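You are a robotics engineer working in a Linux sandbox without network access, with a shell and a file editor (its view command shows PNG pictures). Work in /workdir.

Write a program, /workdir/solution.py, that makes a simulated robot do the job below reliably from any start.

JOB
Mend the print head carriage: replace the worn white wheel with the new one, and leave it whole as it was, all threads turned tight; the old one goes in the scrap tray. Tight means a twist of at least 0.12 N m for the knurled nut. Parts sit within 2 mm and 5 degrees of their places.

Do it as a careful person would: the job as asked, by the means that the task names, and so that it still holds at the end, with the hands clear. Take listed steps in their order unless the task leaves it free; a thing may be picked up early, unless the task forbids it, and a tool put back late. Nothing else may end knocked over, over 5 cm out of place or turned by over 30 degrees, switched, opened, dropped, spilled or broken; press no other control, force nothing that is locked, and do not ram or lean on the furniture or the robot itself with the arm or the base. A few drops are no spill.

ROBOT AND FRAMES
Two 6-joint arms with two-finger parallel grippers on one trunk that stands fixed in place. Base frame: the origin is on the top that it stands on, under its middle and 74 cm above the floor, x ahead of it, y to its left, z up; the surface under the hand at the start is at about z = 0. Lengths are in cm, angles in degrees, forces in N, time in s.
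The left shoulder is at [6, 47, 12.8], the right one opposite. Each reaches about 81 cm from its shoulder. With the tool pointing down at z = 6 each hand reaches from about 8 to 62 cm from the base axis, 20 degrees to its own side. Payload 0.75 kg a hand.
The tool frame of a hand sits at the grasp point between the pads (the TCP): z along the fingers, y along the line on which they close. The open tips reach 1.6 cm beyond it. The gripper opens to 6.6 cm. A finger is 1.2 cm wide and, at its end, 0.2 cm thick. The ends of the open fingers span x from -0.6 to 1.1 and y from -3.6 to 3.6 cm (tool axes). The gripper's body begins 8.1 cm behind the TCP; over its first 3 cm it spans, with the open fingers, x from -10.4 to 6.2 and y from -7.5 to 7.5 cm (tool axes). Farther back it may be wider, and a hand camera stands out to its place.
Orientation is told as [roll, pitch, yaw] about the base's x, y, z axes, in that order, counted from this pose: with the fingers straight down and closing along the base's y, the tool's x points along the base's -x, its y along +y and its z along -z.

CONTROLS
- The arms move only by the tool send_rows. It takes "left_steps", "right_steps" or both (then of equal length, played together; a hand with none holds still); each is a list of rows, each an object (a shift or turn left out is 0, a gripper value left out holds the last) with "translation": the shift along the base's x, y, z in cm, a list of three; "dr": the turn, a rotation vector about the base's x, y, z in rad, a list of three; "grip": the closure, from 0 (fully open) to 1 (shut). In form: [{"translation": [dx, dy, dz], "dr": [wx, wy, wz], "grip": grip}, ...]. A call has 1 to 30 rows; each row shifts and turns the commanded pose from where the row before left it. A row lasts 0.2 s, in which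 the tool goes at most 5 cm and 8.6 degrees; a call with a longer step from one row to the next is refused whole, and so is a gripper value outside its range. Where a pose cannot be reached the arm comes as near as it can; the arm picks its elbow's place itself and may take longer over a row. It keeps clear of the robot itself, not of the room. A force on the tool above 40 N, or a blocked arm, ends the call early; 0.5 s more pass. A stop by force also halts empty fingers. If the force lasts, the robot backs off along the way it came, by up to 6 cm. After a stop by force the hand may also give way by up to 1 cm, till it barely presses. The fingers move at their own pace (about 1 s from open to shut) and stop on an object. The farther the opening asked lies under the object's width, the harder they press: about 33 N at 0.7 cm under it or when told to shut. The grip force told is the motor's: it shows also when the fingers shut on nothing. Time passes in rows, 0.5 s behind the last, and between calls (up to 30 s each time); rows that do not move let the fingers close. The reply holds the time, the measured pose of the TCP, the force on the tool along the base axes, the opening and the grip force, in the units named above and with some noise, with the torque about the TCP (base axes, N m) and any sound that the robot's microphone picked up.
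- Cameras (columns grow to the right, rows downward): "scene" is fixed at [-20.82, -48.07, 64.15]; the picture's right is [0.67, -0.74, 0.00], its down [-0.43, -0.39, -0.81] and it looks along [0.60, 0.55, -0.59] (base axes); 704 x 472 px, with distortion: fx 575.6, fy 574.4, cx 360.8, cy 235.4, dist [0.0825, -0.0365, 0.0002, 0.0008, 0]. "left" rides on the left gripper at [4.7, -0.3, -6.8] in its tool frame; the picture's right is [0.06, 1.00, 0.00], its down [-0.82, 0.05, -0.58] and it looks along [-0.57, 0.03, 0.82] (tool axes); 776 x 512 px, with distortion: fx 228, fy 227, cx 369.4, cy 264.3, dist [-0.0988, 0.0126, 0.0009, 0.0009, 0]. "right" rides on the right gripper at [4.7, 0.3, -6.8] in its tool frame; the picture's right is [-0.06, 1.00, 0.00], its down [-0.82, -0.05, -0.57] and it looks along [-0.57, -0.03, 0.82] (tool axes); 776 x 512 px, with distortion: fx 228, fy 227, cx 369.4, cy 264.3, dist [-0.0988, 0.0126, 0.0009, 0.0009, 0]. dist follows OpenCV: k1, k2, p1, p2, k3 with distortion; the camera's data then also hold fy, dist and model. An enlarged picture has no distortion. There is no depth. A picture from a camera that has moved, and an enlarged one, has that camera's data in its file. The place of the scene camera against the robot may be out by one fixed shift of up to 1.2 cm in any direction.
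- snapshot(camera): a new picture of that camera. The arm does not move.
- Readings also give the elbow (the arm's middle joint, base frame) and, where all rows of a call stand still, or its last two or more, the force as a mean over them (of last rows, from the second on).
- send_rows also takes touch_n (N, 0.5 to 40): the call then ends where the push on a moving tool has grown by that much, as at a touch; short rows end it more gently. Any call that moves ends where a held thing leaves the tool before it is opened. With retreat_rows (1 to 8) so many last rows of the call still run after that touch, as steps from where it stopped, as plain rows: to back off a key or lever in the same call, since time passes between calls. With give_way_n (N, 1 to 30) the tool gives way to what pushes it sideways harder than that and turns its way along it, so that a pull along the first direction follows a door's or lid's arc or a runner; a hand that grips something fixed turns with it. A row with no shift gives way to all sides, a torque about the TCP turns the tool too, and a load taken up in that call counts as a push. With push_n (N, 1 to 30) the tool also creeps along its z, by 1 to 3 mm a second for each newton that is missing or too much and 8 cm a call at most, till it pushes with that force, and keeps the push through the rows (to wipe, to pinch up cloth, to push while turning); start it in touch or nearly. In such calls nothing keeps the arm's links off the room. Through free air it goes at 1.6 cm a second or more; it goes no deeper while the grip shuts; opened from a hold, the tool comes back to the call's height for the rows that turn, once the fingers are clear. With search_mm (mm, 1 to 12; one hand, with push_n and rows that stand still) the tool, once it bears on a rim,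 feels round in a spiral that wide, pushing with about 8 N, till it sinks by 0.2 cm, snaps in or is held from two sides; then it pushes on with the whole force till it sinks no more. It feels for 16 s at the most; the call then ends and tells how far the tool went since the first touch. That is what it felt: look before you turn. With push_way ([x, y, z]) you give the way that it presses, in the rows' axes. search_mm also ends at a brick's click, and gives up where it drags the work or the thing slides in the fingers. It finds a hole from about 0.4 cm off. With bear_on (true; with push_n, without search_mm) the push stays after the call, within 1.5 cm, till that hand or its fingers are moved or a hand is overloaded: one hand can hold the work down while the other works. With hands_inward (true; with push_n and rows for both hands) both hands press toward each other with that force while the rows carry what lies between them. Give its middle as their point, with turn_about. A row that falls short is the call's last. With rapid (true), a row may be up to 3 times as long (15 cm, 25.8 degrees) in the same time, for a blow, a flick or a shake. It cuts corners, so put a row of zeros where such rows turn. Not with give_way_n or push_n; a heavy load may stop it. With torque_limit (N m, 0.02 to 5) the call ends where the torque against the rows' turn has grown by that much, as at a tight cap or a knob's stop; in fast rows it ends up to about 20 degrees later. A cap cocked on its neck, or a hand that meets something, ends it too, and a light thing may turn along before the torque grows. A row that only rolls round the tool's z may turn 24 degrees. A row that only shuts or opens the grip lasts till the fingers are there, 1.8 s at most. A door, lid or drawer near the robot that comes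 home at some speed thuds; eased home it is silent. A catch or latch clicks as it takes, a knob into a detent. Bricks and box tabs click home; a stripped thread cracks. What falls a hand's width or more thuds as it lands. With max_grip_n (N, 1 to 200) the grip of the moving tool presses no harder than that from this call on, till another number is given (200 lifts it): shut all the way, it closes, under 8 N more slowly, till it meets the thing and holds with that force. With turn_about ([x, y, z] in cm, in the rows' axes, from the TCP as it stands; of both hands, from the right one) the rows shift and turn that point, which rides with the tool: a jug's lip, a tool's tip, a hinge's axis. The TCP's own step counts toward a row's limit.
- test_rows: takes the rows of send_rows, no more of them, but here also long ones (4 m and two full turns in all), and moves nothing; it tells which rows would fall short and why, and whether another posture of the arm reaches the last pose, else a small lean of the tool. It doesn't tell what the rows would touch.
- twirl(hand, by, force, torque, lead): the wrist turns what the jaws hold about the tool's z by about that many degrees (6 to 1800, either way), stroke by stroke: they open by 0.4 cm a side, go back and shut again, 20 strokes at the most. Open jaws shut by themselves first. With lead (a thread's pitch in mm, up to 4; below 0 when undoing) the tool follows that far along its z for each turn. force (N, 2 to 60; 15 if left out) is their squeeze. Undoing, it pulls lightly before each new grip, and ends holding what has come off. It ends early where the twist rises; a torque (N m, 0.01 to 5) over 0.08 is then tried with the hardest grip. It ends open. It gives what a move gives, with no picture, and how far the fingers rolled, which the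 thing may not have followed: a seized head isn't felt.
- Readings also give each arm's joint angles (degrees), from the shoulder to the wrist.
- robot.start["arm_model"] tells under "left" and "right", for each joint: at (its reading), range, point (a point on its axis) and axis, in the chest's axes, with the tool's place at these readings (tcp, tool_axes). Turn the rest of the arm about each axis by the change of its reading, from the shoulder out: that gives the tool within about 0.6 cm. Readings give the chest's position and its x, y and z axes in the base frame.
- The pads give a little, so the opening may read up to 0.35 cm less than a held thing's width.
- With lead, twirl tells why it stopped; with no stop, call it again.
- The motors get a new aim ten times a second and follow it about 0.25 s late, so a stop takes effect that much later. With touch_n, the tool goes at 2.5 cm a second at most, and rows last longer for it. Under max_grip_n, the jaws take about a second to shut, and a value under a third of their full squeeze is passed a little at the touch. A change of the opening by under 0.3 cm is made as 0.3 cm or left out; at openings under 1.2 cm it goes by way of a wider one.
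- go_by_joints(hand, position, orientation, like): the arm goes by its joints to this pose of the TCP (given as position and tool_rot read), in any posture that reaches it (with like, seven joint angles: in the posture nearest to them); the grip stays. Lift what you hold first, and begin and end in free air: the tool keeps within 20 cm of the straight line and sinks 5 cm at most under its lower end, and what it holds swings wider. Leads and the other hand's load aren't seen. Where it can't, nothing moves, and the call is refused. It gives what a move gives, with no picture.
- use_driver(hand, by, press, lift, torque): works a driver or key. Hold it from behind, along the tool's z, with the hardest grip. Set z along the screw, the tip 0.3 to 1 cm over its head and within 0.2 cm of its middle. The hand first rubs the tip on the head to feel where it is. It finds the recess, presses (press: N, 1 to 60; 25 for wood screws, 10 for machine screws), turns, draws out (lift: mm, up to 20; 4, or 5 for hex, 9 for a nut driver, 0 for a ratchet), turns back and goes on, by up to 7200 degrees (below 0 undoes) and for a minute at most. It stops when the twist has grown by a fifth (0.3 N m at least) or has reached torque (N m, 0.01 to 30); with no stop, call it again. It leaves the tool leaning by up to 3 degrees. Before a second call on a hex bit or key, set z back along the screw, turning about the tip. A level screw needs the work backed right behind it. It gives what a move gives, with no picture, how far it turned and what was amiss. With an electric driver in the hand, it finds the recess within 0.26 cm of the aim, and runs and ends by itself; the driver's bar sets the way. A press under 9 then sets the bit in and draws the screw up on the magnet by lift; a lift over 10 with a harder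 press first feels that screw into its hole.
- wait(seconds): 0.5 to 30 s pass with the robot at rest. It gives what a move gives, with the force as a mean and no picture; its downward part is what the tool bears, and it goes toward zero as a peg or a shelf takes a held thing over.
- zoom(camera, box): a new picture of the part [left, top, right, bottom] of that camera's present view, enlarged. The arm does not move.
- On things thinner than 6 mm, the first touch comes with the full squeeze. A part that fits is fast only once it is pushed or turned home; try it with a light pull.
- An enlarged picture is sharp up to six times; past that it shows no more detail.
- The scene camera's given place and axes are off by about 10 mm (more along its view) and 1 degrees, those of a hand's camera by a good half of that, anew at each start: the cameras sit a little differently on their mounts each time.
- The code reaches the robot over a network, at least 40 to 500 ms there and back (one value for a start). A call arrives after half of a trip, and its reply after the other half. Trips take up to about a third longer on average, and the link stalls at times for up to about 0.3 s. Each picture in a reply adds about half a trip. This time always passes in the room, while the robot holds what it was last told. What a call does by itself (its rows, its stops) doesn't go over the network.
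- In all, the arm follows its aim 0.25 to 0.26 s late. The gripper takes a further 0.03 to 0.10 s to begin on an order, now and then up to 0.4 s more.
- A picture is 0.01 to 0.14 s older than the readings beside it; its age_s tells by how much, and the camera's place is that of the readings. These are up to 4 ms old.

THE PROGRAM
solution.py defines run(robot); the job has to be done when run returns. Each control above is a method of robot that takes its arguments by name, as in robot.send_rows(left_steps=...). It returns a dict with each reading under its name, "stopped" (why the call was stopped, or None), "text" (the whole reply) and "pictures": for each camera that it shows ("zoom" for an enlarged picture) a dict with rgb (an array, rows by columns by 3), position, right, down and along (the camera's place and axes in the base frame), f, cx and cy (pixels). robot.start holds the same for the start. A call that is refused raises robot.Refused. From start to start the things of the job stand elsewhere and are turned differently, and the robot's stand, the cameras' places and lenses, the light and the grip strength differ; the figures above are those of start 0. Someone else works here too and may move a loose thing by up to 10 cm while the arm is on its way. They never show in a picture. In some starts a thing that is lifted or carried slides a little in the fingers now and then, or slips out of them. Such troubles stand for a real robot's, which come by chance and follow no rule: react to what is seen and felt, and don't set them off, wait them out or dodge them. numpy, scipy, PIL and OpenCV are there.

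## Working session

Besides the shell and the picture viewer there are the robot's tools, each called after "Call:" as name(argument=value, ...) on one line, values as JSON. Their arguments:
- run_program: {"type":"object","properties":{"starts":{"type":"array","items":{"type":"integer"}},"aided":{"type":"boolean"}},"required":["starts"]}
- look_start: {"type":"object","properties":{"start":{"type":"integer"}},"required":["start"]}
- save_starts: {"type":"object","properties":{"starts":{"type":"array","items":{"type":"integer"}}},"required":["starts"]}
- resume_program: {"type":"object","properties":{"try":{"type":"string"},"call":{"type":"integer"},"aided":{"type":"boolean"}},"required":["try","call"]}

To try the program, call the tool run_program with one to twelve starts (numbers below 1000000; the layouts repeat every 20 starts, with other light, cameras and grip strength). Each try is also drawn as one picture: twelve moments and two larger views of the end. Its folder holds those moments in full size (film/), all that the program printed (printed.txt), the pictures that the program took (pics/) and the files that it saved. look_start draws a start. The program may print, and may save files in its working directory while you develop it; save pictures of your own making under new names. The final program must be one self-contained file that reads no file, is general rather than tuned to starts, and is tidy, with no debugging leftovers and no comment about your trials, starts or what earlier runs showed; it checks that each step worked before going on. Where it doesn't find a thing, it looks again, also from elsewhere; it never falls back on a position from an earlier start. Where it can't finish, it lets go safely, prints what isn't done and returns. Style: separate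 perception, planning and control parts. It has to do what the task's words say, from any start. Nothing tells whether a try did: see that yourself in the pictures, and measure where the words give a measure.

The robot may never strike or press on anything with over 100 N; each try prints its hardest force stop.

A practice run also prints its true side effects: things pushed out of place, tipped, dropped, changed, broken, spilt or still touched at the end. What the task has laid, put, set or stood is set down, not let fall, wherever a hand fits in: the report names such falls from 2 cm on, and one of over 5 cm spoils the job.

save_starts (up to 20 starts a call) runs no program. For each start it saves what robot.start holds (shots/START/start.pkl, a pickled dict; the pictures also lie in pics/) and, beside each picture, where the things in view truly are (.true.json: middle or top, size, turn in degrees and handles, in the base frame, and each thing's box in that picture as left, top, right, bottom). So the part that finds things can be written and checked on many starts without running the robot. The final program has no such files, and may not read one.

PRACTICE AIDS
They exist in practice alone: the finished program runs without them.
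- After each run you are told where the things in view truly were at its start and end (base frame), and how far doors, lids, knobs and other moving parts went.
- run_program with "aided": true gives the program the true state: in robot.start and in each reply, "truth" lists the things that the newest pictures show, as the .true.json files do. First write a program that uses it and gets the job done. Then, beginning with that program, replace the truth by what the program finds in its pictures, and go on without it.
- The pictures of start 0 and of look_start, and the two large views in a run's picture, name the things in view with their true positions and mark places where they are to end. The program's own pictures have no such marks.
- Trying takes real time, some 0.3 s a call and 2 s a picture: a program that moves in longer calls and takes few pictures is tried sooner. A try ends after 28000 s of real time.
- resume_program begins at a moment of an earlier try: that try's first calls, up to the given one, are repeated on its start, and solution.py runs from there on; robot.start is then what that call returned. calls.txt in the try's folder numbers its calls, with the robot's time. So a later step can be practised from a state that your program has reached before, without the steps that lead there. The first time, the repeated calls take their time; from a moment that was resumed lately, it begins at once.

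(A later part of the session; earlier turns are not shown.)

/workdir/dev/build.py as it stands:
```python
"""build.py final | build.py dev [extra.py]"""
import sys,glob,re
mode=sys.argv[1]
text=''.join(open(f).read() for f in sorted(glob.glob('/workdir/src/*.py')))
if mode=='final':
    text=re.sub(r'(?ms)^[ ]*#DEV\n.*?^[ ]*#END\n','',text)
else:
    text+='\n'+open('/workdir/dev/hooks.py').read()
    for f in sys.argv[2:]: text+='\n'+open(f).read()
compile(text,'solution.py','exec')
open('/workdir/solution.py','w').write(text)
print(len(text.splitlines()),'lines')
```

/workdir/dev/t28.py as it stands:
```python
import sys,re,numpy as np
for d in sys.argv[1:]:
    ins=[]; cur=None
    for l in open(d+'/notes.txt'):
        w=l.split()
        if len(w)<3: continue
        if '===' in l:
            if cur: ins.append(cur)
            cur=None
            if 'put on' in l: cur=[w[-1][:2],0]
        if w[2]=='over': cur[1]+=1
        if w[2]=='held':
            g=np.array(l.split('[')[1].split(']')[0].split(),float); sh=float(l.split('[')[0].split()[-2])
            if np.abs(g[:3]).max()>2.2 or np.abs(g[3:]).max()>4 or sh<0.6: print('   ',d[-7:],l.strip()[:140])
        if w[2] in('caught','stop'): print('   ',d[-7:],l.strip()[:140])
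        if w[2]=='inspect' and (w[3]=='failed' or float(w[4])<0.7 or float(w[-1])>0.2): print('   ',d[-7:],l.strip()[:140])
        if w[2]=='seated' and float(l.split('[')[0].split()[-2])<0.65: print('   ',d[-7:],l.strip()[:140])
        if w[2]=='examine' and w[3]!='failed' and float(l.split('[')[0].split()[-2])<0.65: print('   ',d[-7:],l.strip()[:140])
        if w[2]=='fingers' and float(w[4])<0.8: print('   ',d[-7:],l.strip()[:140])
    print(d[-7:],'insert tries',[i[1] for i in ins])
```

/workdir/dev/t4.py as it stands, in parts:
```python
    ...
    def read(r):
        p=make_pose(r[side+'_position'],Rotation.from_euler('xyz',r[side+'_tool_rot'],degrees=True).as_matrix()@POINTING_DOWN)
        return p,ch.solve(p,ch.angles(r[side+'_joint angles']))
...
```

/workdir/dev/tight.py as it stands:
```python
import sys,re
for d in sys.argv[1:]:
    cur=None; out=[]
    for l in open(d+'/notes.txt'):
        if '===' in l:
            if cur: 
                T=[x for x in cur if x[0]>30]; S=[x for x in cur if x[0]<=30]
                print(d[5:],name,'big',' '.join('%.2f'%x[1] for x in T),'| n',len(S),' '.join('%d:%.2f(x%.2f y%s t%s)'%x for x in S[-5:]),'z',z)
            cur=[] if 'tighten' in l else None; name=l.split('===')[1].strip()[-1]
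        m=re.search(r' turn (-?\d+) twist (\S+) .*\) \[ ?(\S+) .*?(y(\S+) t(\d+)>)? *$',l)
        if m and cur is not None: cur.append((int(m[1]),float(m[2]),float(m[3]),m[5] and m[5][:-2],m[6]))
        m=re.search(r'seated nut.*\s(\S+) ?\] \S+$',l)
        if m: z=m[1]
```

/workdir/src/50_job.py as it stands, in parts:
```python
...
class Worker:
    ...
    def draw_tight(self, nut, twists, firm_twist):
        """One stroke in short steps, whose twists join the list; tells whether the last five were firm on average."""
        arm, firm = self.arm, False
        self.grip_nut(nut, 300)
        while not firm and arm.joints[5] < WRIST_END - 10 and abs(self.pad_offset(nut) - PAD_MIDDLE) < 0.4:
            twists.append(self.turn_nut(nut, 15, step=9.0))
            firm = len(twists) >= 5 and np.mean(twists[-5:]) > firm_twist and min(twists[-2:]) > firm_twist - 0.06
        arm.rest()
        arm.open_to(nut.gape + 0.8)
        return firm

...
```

```bash
cd /workdir && python3 dev/tight.py runs/020_start* | sed 's/big.*| //' | cut -c1-220; python3 dev/t28.py runs/020_start*; grep -h "last look" runs/020_start*/notes.txt | cut -d' ' -f5- | tr '\n' ' '; ls view | head -50; ls shots | head -30
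```

```text
020_start49 1 n 24 15:0.09(x0.18 y119 t0) 15:0.22(x0.17 y104 t0) 14:0.30(x0.19 y90 t0) 15:0.23(x0.23 y87 t0) 14:0.38(x0.28 y87 t0) z -0.01
020_start49 2 n 24 14:0.13(x0.19 y-23 t0) 15:0.25(x0.17 y-37 t0) 14:0.35(x0.16 y-51 t0) 14:0.27(x0.13 y-55 t0) 14:0.48(x-0.03 y-55 t0) z -0.01
020_start49 3 n 25 15:0.17(x0.09 y-70 t0) 14:0.16(x0.10 y-84 t0) 10:0.31(x0.08 y-93 t0) 14:0.39(x0.01 y-97 t0) 14:0.22(x-0.05 y-97 t0) z -0.01
020_start52 1 n 25 15:0.12(x0.14 y-55 t0) 15:0.19(x0.14 y-69 t0) 14:0.34(x0.20 y-84 t0) 15:0.34(x0.28 y-92 t0) 15:0.20(x0.38 y-92 t0) z -0.01
020_start52 2 n 24 15:0.15(x0.19 y98 t0) 15:0.12(x0.16 y83 t0) 15:0.29(x0.15 y70 t0) 14:0.39(x0.22 y56 t0) 15:0.31(x0.20 y56 t0) z -0.01
020_start52 3 n 24 15:0.11(x0.24 y124 t0) 15:0.17(x0.21 y109 t0) 15:0.22(x0.17 y100 t0) 14:0.31(x0.12 y92 t0) 14:0.37(x0.07 y89 t0) z 0.01
020_start54 1 n 23 15:0.15(x0.01 y117 t2) 15:0.15(x-0.04 y102 t2) 14:0.27(x-0.07 y88 t2) 14:0.28(x-0.07 y74 t2) 14:0.26(x0.15 y74 t0) z -0.02
020_start54 2 n 23 15:0.13(x0.22 y115 t0) 14:0.16(x0.19 y100 t0) 15:0.26(x0.19 y85 t0) 14:0.42(x0.13 y73 t0) 14:0.29(x0.22 y73 t0) z 0.01
020_start54 3 n 23 15:0.11(x0.05 y118 t0) 15:0.10(x0.02 y103 t0) 14:0.30(x0.02 y89 t0) 14:0.38(x0.04 y75 t0) 10:0.40(x0.01 y75 t0) z 0.01
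020_start55 1 n 24 15:0.11(x0.16 y-36 t1) 14:0.25(x0.16 y-51 t1) 14:0.39(x0.17 y-60 t1) 15:0.20(x0.16 y-60 t0) 14:0.41(x0.25 y-60 t0) z 0.01
020_start55 2 n 23 15:0.14(x-0.07 y130 t2) 15:0.14(x-0.05 y115 t2) 15:0.15(x0.01 y101 t1) 15:0.20(x0.01 y87 t1) 14:0.44(x0.24 y75 t0) z -0.01
020_start55 3 n 24 15:0.13(x0.12 y151 t0) 14:0.19(x0.13 y137 t0) 14:0.31(x0.11 y123 t0) 14:0.32(x0.12 y121 t0) 14:0.38(x0.14 y121 t0) z -0.01
020_start56 1 n 24 15:0.16(x0.13 y85 t0) 15:0.14(x0.14 y70 t0) 15:0.18(x0.12 y55 t0) 14:0.24(x0.06 y41 t0) 14:0.46(x0.06 y30 t0) z 0.
020_start56 2 n 26 15:0.15(x0.04 y-166 t1) 13:0.24(x0.03 y-179 t1) 14:0.26(x0.29 y170 t0) 14:0.41(x0.40 y164 t0) 14:0.26(x0.53 y164 t0) z -0.
020_start56 3 n 23 15:0.17(x0.01 y144 t1) 15:0.18(x0.05 y129 t0) 14:0.24(x0.04 y114 t0) 14:0.44(x0.06 y102 t0) 10:0.42(x-0.02 y102 t0) z -0.
020_start61 1 n 23 15:0.11(x-0.03 y-58 t4) 15:0.19(x-0.13 y-73 t4) 15:0.35(x-0.18 y-87 t4) 14:0.30(x0.06 y-92 t0) 14:0.32(x0.10 y-93 t0) z -0.01
020_start61 2 n 24 15:0.12(x0.07 y128 t1) 14:0.24(x0.11 y114 t1) 14:0.27(x0.13 y102 t0) 15:0.18(x0.16 y102 t0) 15:0.38(x0.22 y102 t0) z 0.
020_start61 3 n 25 15:0.19(x0.19 y108 t0) 14:0.21(x0.22 y94 t0) 15:0.37(x0.23 y85 t0) 15:0.20(x0.22 y85 t0) 14:0.34(x0.28 y85 t0) z -0.01
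020_start65 1 n 25 15:0.14(x0.04 y-81 t0) 15:0.25(x0.05 y-96 t0) 14:0.35(x0.07 y-108 t0) 14:0.28(x0.04 y-108 t0) 14:0.41(x-0.23 y-108 t0) z -0.01
020_start65 2 n 23 15:0.17(x0.12 y84 t0) 15:0.14(x0.09 y69 t0) 15:0.22(x0.08 y54 t0) 14:0.25(x0.13 y40 t0) 14:0.45(x0.17 y31 t0) z -0.
020_start65 3 n 24 15:0.13(x0.20 y158 t1) 15:0.21(x0.21 y143 t1) 14:0.35(x0.23 y129 t1) 14:0.25(x0.13 y129 t0) 14:0.40(x-0.08 y129 t1) z -0.03
020_start69 1 n 24 15:0.09(x0.05 y-179 t1) 15:0.22(x0.02 y166 t1) 14:0.33(x-0.01 y152 t1) 15:0.19(x0.27 y150 t0) 14:0.38(x0.31 y150 t0) z 0.01
020_start69 2 n 26 15:0.16(x0.00 y-82 t0) 14:0.28(x0.12 y-96 t0) 14:0.39(x0.12 y-108 t0) 15:0.23(x0.10 y-108 t0) 14:0.43(x-0.11 y-109 t0) z -0.01
020_start69 3 n 25 15:0.20(x0.15 y107 t0) 14:0.24(x0.16 y93 t0) 14:0.35(x0.14 y85 t0) 14:0.21(x0.02 y85 t0) 14:0.43(x-0.12 y85 t0) z 0.
020_start72 1 n 25 14:0.12(x0.05 y-52 t0) 14:0.28(x0.04 y-66 t0) 14:0.30(x0.20 y-76 t0) 15:0.23(x0.22 y-76 t0) 14:0.36(x0.28 y-76 t0) z -0.02
020_start72 2 n 23 15:0.09(x0.10 y180 t0) 15:0.15(x0.08 y165 t0) 14:0.19(x0.05 y151 t0) 14:0.35(x0.10 y138 t0) 10:0.43(x0.05 y134 t0) z 0.
020_start72 3 n 24 15:0.09(x0.19 y122 t0) 15:0.23(x0.15 y108 t0) 14:0.28(x0.15 y94 t0) 14:0.28(x0.17 y92 t0) 14:0.39(x0.17 y92 t0) z -0.02
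020_start74 1 n 23 14:0.15(x0.13 y124 t0) 15:0.18(x0.12 y109 t0) 14:0.14(x0.07 y95 t0) 14:0.31(x0.08 y81 t0) 13:0.42(x0.09 y73 t0) z 0.01
020_start74 2 n 24 14:0.14(x0.14 y12 t1) 14:0.28(x0.12 y-3 t1) 14:0.34(x0.08 y-16 t1) 12:0.23(x-0.01 y-17 t1) 14:0.31(x0.03 y-17 t0) z 0.01
020_start74 3 n 25 14:0.15(x0.17 y114 t0) 15:0.28(x0.17 y100 t0) 14:0.36(x0.19 y88 t0) 14:0.22(x0.27 y89 t0) 14:0.42(x0.24 y88 t0) z -0.01
020_start75 1 n 24 15:0.11(x0.08 y-39 t0) 15:0.20(x0.06 y-54 t0) 15:0.27(x0.06 y-67 t0) 14:0.27(x0.21 y-71 t0) 14:0.31(x0.24 y-71 t0) z -0.01
020_start75 2 n 26 14:0.29(x-0.07 y87 t1) 14:0.38(x0.00 y79 t0) 15:0.16(x-0.12 y79 t0) 15:0.36(x-0.36 y79 t0) 14:0.41(x0.13 y79 t0) z -0.01
020_start75 3 n 24 15:0.16(x0.20 y82 t0) 15:0.15(x0.22 y67 t0) 15:0.23(x0.22 y55 t0) 14:0.31(x0.21 y43 t0) 14:0.31(x0.25 y43 t0) z -0.02
020_start76 1 n 25 15:0.17(x0.13 y51 t0) 15:0.26(x0.11 y40 t0) 14:0.38(x0.18 y28 t0) 14:0.25(x0.14 y28 t0) 14:0.33(x0.13 y28 t0) z -0.04
020_start76 2 n 26 15:0.09(x0.20 y72 t0) 11:0.15(x0.22 y62 t0) 14:0.27(x0.15 y49 t0) 14:0.46(x0.08 y42 t0) 14:0.25(x0.04 y42 t0) z 0.
020_start76 3 n 24 15:0.16(x0.17 y125 t0) 14:0.23(x0.18 y110 t0) 14:0.36(x0.15 y97 t0) 14:0.33(x0.29 y91 t0) 15:0.30(x0.32 y91 t0) z 0.07
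    start49 289 398s held nut 3 0.52 102 [-1.6  0.3  1.2  0.  -3.   0. ] [0.15 0.03 2.31] 2.94
    start49 739 940s examine nut 3 0.57 66 [15.36 12.03 -0.13]
start49 insert tries [1, 1, 1, 2, 1]
    start52 331 608s inspect 1.00 0.57 inn [-0.5 -0.  -0.2 -0.  -0.4  0.1] car [-0.1 -0.1  0.   0.   0.1  0.3] up 0.07
    start52 341 619s inspect 0.99 0.65 inn [ 0.  -0.1  0.2 -0.  -0.3  0. ] car [ 0.  -0.   0.  -0.   0.1  0.3] up 0.07
    start52 343 621s inspect 0.99 0.69 inn [-0.1  0.   0.1  0.1 -0.2  0. ] car [ 0.1 -0.   0.  -0.   0.1  0.2] up 0.08
    start52 565 994s inspect 0.99 0.69 inn [-0.1 -0.   0.1 -0.  -0.1  0. ] car [ 0.2  0.3  0.3  0.  -0.  -0.5] up 0.11
    start52 708 1248s examine nut 3 0.60 66 [15.07 12.09 -0.03]
start52 insert tries [2, 1, 1, 1, 2]
    start54 30 33s fingers right 0.62
    start54 337 532s inspect 1.00 0.63 inn [-0.2  0.3  0.1  0.1 -0.6 -0.1] car [-0.1  0.5  0.  -0.   0.1  0.5] up 0.03
start54 insert tries [1, 1, 1, 1, 1]
    start55 19 18s fingers right 0.68
start55 insert tries [1, 4, 1, 5, 2]
    start56 482 623s examine nut 1 0.57 65 [ 20.7  -12.2   -0.24]
    start56 484 625s examine nut 1 0.59 72 [ 20.76 -12.24  -0.1 ]
start56 insert tries [1, 1, 2, 1, 1]
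    start61 431 661s examine the brace 0.63 166 [19.87 22.77  0.07]
start61 insert tries [2, 1, 1, 1, 2]
    start65 348 631s inspect 0.99 0.69 inn [ 0.3  0.2 -0.  -0.  -0.3  0. ] car [-0.4  0.   0.1  0.   0.  -0.1] up 0.04
    start65 599 1047s examine nut 2 0.62 66 [ 15.91 -11.91  -0.14]
start65 insert tries [1, 3, 1, 1, 1]
    start69 331 513s inspect 0.90 0.89 inn [-0.5  0.4 -0.9 -0.5 -0.2 -0. ] car [-1.7 -0.4  1.7  0.4  0.9  0.1] up 0.22
    start69 342 526s inspect 0.78 0.69 inn [-0.3  0.1  0.1 -0.6 -0.4  0.1] car [-0.3 -0.5 -0.   0.   0.1  0.1] up 0.07
start69 insert tries [3, 1, 2, 1, 1]
    start72 337 472s inspect 1.00 0.64 inn [-0.2  0.6 -0.2 -0.2 -0.2  0. ] car [ 0.2  0.3  0.1 -0.   0.1  0.2] up 0.11
    start72 351 484s inspect 1.00 0.65 inn [-0.2  0.1  0.3 -0.2 -0.4  0.1] car [0.1 0.5 0.1 0.  0.1 0.3] up 0.04
    start72 355 486s inspect 1.00 0.67 inn [-0.3  0.1  0.  -0.1 -0.2 -0. ] car [ 0.   0.5  0.1 -0.   0.1  0.4] up 0.06
    start72 420 551s inspect 0.99 0.64 inn [ 0.6  0.1  0.2 -0.1  0.2  0. ] car [-0.1  0.4  0.2 -0.   0.1  0.4] up 0.12
start72 insert tries [1, 1, 1, 1, 1]
    start74 283 404s inspect 1.00 0.67 inn [-1.  -0.3  0.1  0.1 -0.4  0. ] car [-0.2  0.2 -0.2 -0.2  0.3  0. ] up 0.09
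    start74 331 454s inspect 1.00 0.63 inn [-0.7  0.5 -0.1 -0.1 -0.4  0.1] car [-0.3 -0.1  0.   0.   0.1  0.3] up 0.06
    start74 333 455s inspect 1.00 0.61 inn [-0.2  0.2  0.  -0.  -0.3 -0. ] car [-0.3  0.1  0.   0.   0.1  0.3] up 0.06
    start74 337 457s inspect 1.00 0.67 inn [-0.2  0.1  0.2 -0.1 -0.3 -0. ] car [-0.2  0.   0.   0.   0.1  0. ] up 0.06
    start74 339 458s inspect 1.00 0.61 inn [-0.3  0.2  0.  -0.  -0.2  0. ] car [-0.4 -0.   0.   0.   0.1  0.3] up 0.07
    start74 341 459s inspect 1.00 0.59 inn [-0.5  0.2 -0.  -0.  -0.2 -0.1] car [-0.3 -0.   0.   0.   0.1  0.3] up 0.07
    start74 343 460s inspect 1.00 0.59 inn [ 0.1 -0.   0.  -0.  -0.2  0. ] car [-0.5  0.   0.   0.   0.1  0.2] up 0.08
    start74 345 462s inspect 1.00 0.69 inn [-0.2 -0.2  0.  -0.1 -0.2 -0.1] car [-0.5  0.2  0.  -0.   0.1  0.4] up 0.08
    start74 353 466s inspect 0.99 0.68 inn [-0.4 -0.1 -0.   0.  -0.2  0. ] car [-0.1  0.4  0.1 -0.   0.1 -0.1] up 0.11
    start74 440 564s examine nut 1 0.62 69 [16.1  -8.17 -0.2 ]
    start74 542 703s examine nut 2 0.64 68 [ 27.97 -19.02  -0.16]
    start74 556 724s held nut 2 0.79 138 [-0.   0.   5.5  0.1  1.5  0. ] [0.2  0.   2.61] 1.25
start74 insert tries [1, 1, 1, 1, 3]
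    start75 19 22s fingers right 0.74
    start75 30 33s fingers right 0.79
    start75 373 567s examine the new wheel 0.53 176 [11.52  9.76  0.14]
start75 insert tries [1, 1, 1, 1, 1]
    start76 372 484s inspect 1.00 0.68 inn [-0.1  0.3 -0.2  0.2 -0.2  0. ] car [-0.2  0.   0.1  0.   0.  -0.3] up 0.07
    start76 443 557s held the new wheel 0.90 454 [ 0.7 -0.   2.7  0.   0.5  0. ] [ 0.23 -0.    2.  ] 0.20
    start76 483 590s examine the brace 0.64 163 [14.11  6.11 -0.02]
start76 insert tries [2, 1, 3, 1, 1]
[ 0.02  0.06 -0.03] [-0.03  0.02  0.03] [-0.01 -0.02 -0.04] [ 0.01  0.02 -0.08] [-0.05 -0.02 -0.05] [-0.02  0.06 -0.13] [-0.03  0.01 -0.04] [ 0.02 -0.03 -0.1 ] [-0.01  0.03 -0.05] [-0.01 -0.02 -0.16] [ 0.04 -0.02 -0.07] [ 0.03  0.01 -0.01] [ 0.01  0.06 -0.02] [-0.01  0.04 -0.06] [-0.02 -0.   -0.11] [-0.01 -0.03 -0.04] [-0.03 -0.01 -0.03] [ 0.02 -0.05 -0.04] [-0.03 -0.01 -0.06] [-0.   -0.01 -0.07] [-0.01  0.01 -0.17] [-0.03 -0.07 -0.05] [ 0.06 -0.04  0.14] [-0.02  0.04 -0.13] [-0.01  0.01 -0.08] [ 0.04  0.06 -0.13] [-0.1   0.04 -0.18] [ 0.03  0.02 -0.03] [-0.04  0.01 -0.13] [ 0.03 -0.01 -0.03] [-0.1   0.03 -0.16] [ 0.02 -0.02 -0.04] [ 0.03  0.03 -0.08] [-0.01  0.02 -0.09] [ 0.03 -0.02 -0.02] [ 0.01  0.03 -0.06] [ 0.    0.01 -0.07] [-0.02 -0.03 -0.03] [ 0.05  0.01 -0.11] [-0.06 -0.06 -0.07] [-0.01 -0.02 -0.04] [-0.03 -0.04  0.06] [ 0.02  0.03 -0.01] [ 0.    0.03 -0.09] [-0.02 -0.02 -0.05] [ 0.   -0.03 -0.  ] [-0.   -0.01  0.02] [-0.03  0.01 -0.01] [-0.01 -0.03 -0.01] [ 0.   -0.05 -0.07] [-0.01  0.05 -0.06] [ 0.02 -0.   -0.04] [ 0.08 -0.   -0.03] [ 0.03  0.01 -0.13] [-0.01 -0.02  0.02] [-0.   -0.   -0.03] [-0.01  0.   -0.01] [-0.03  0.02 -0.04] [-0.01  0.01 -0.08] [ 0.01  0.01 -0.04] a.png
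all_right0.png
all_right1.png
all_scene0.png
all_scene1.png
bad.png
f0.png
f00.png
f01.png
f02.png
f03.png
f1.png
f10.png
f11.png
f12.png
f13.png
f2.png
f20.png
f21.png
f22.png
f23.png
f3.png
f30.png
f31.png
f32.png
f33.png
f4.png
f40.png
f41.png
f42.png
f43.png
f5.png
f50.png
f51.png
f52.png
f53.png
f6.png
f7.png
f8.png
f9.png
m.png
0
1
10
11
12
13
14
15
16
17
18
19
2
3
4
5
6
7
8
9
```

```bash
cd /workdir && ls runs/00[0-3]* | head -40; ls view | tail -30; grep -il leaflet dev/* 2>/dev/null
```

```text
runs/002_start5:
a.png
b.png
c.png
calls.txt
d.png
e.png
f.png
film
film.png
pics
printed.txt
solution.py

runs/003_start5:
calls.txt
film
film.png
pics
printed.txt
solution.py
f1.png
f10.png
f11.png
f12.png
f13.png
f2.png
f20.png
f21.png
f22.png
f23.png
f3.png
f30.png
f31.png
f32.png
f33.png
f4.png
f40.png
f41.png
f42.png
f43.png
f5.png
f50.png
f51.png
f52.png
f53.png
f6.png
f7.png
f8.png
f9.png
m.png
```

View /workdir/runs/020_start52/film.png

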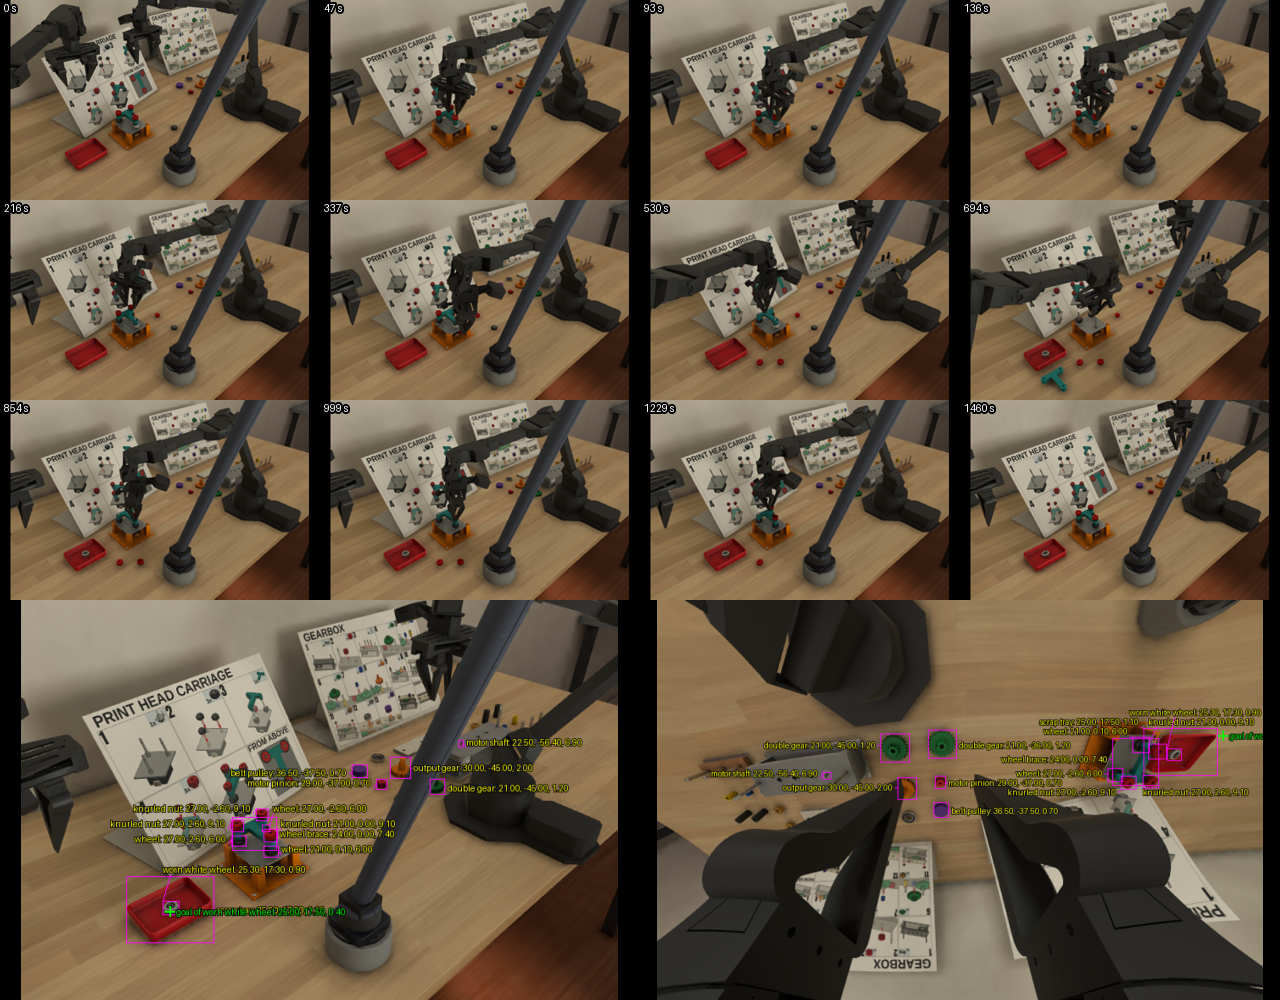

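```bash
cd /workdir && ls runs/020_start52/film | head -20 && python3 -c "
import cv2,glob
f=sorted(glob.glob('runs/020_start52/film/*'))
im=cv2.imread(f[-1]); print(im.shape,f[-1])
im=cv2.imread([x for x in f if 'scene' in x or True][11]); 
c=im[50:330,60:360]; cv2.imwrite('view/a.png',cv2.resize(c,None,fx=3.5,fy=3.5,interpolation=cv2.INTER_CUBIC))"
```

```text
00_0s.png
01_47s.png
02_93s.png
03_136s.png
04_216s.png
05_337s.png
06_530s.png
07_694s.png
08_854s.png
09_999s.png
10_1229s.png
11_1460s.png
(400, 640, 3) runs/020_start52/film/11_1460s.png
```

View /workdir/view/a.png

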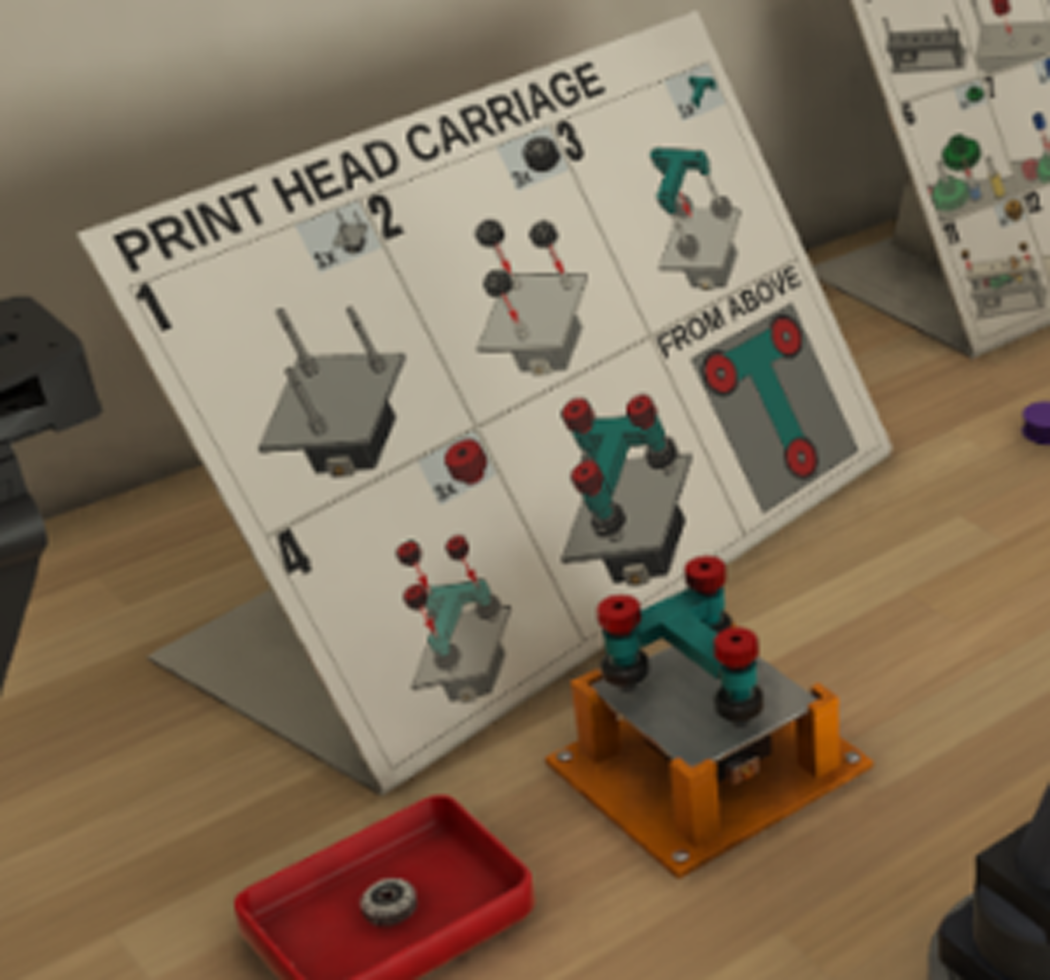

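```bash
cd /workdir && cat > dev/sub.py <<'EOF'
def sub(path, old, new):
    path='/workdir/src/'+path
    s=open(path).read()
    assert s.count(old)==1, (path, old, s.count(old))
    open(path,'w').write(s.replace(old,new))
EOF
python3 - <<'EOF'
exec(open('/workdir/dev/sub.py').read())
sub('50_job.py','tells whether the last five were firm on average','tells whether the last six were firm on average')
sub('50_job.py','firm = len(twists) >= 5 and np.mean(twists[-5:]) > firm_twist and min(twists[-2:]) > firm_twist - 0.06','firm = len(twists) >= 6 and np.mean(twists[-6:]) > firm_twist')
EOF
python3 dev/build.py final && grep -n "note(\|DEV\|open(" solution.py | head; python3 -m pyflakes solution.py 2>/dev/null | head
```

```text
1759 lines
874:        self.note(robot.start)
880:    def note(self, reply):
958:        self.note(self.robot.go_by_joints(hand=self.side, position=self.command[:3, 3].tolist(),
964:        stop = self.note(self.robot.send_rows(**{self.side + "_steps": rows}))["stopped"]
```

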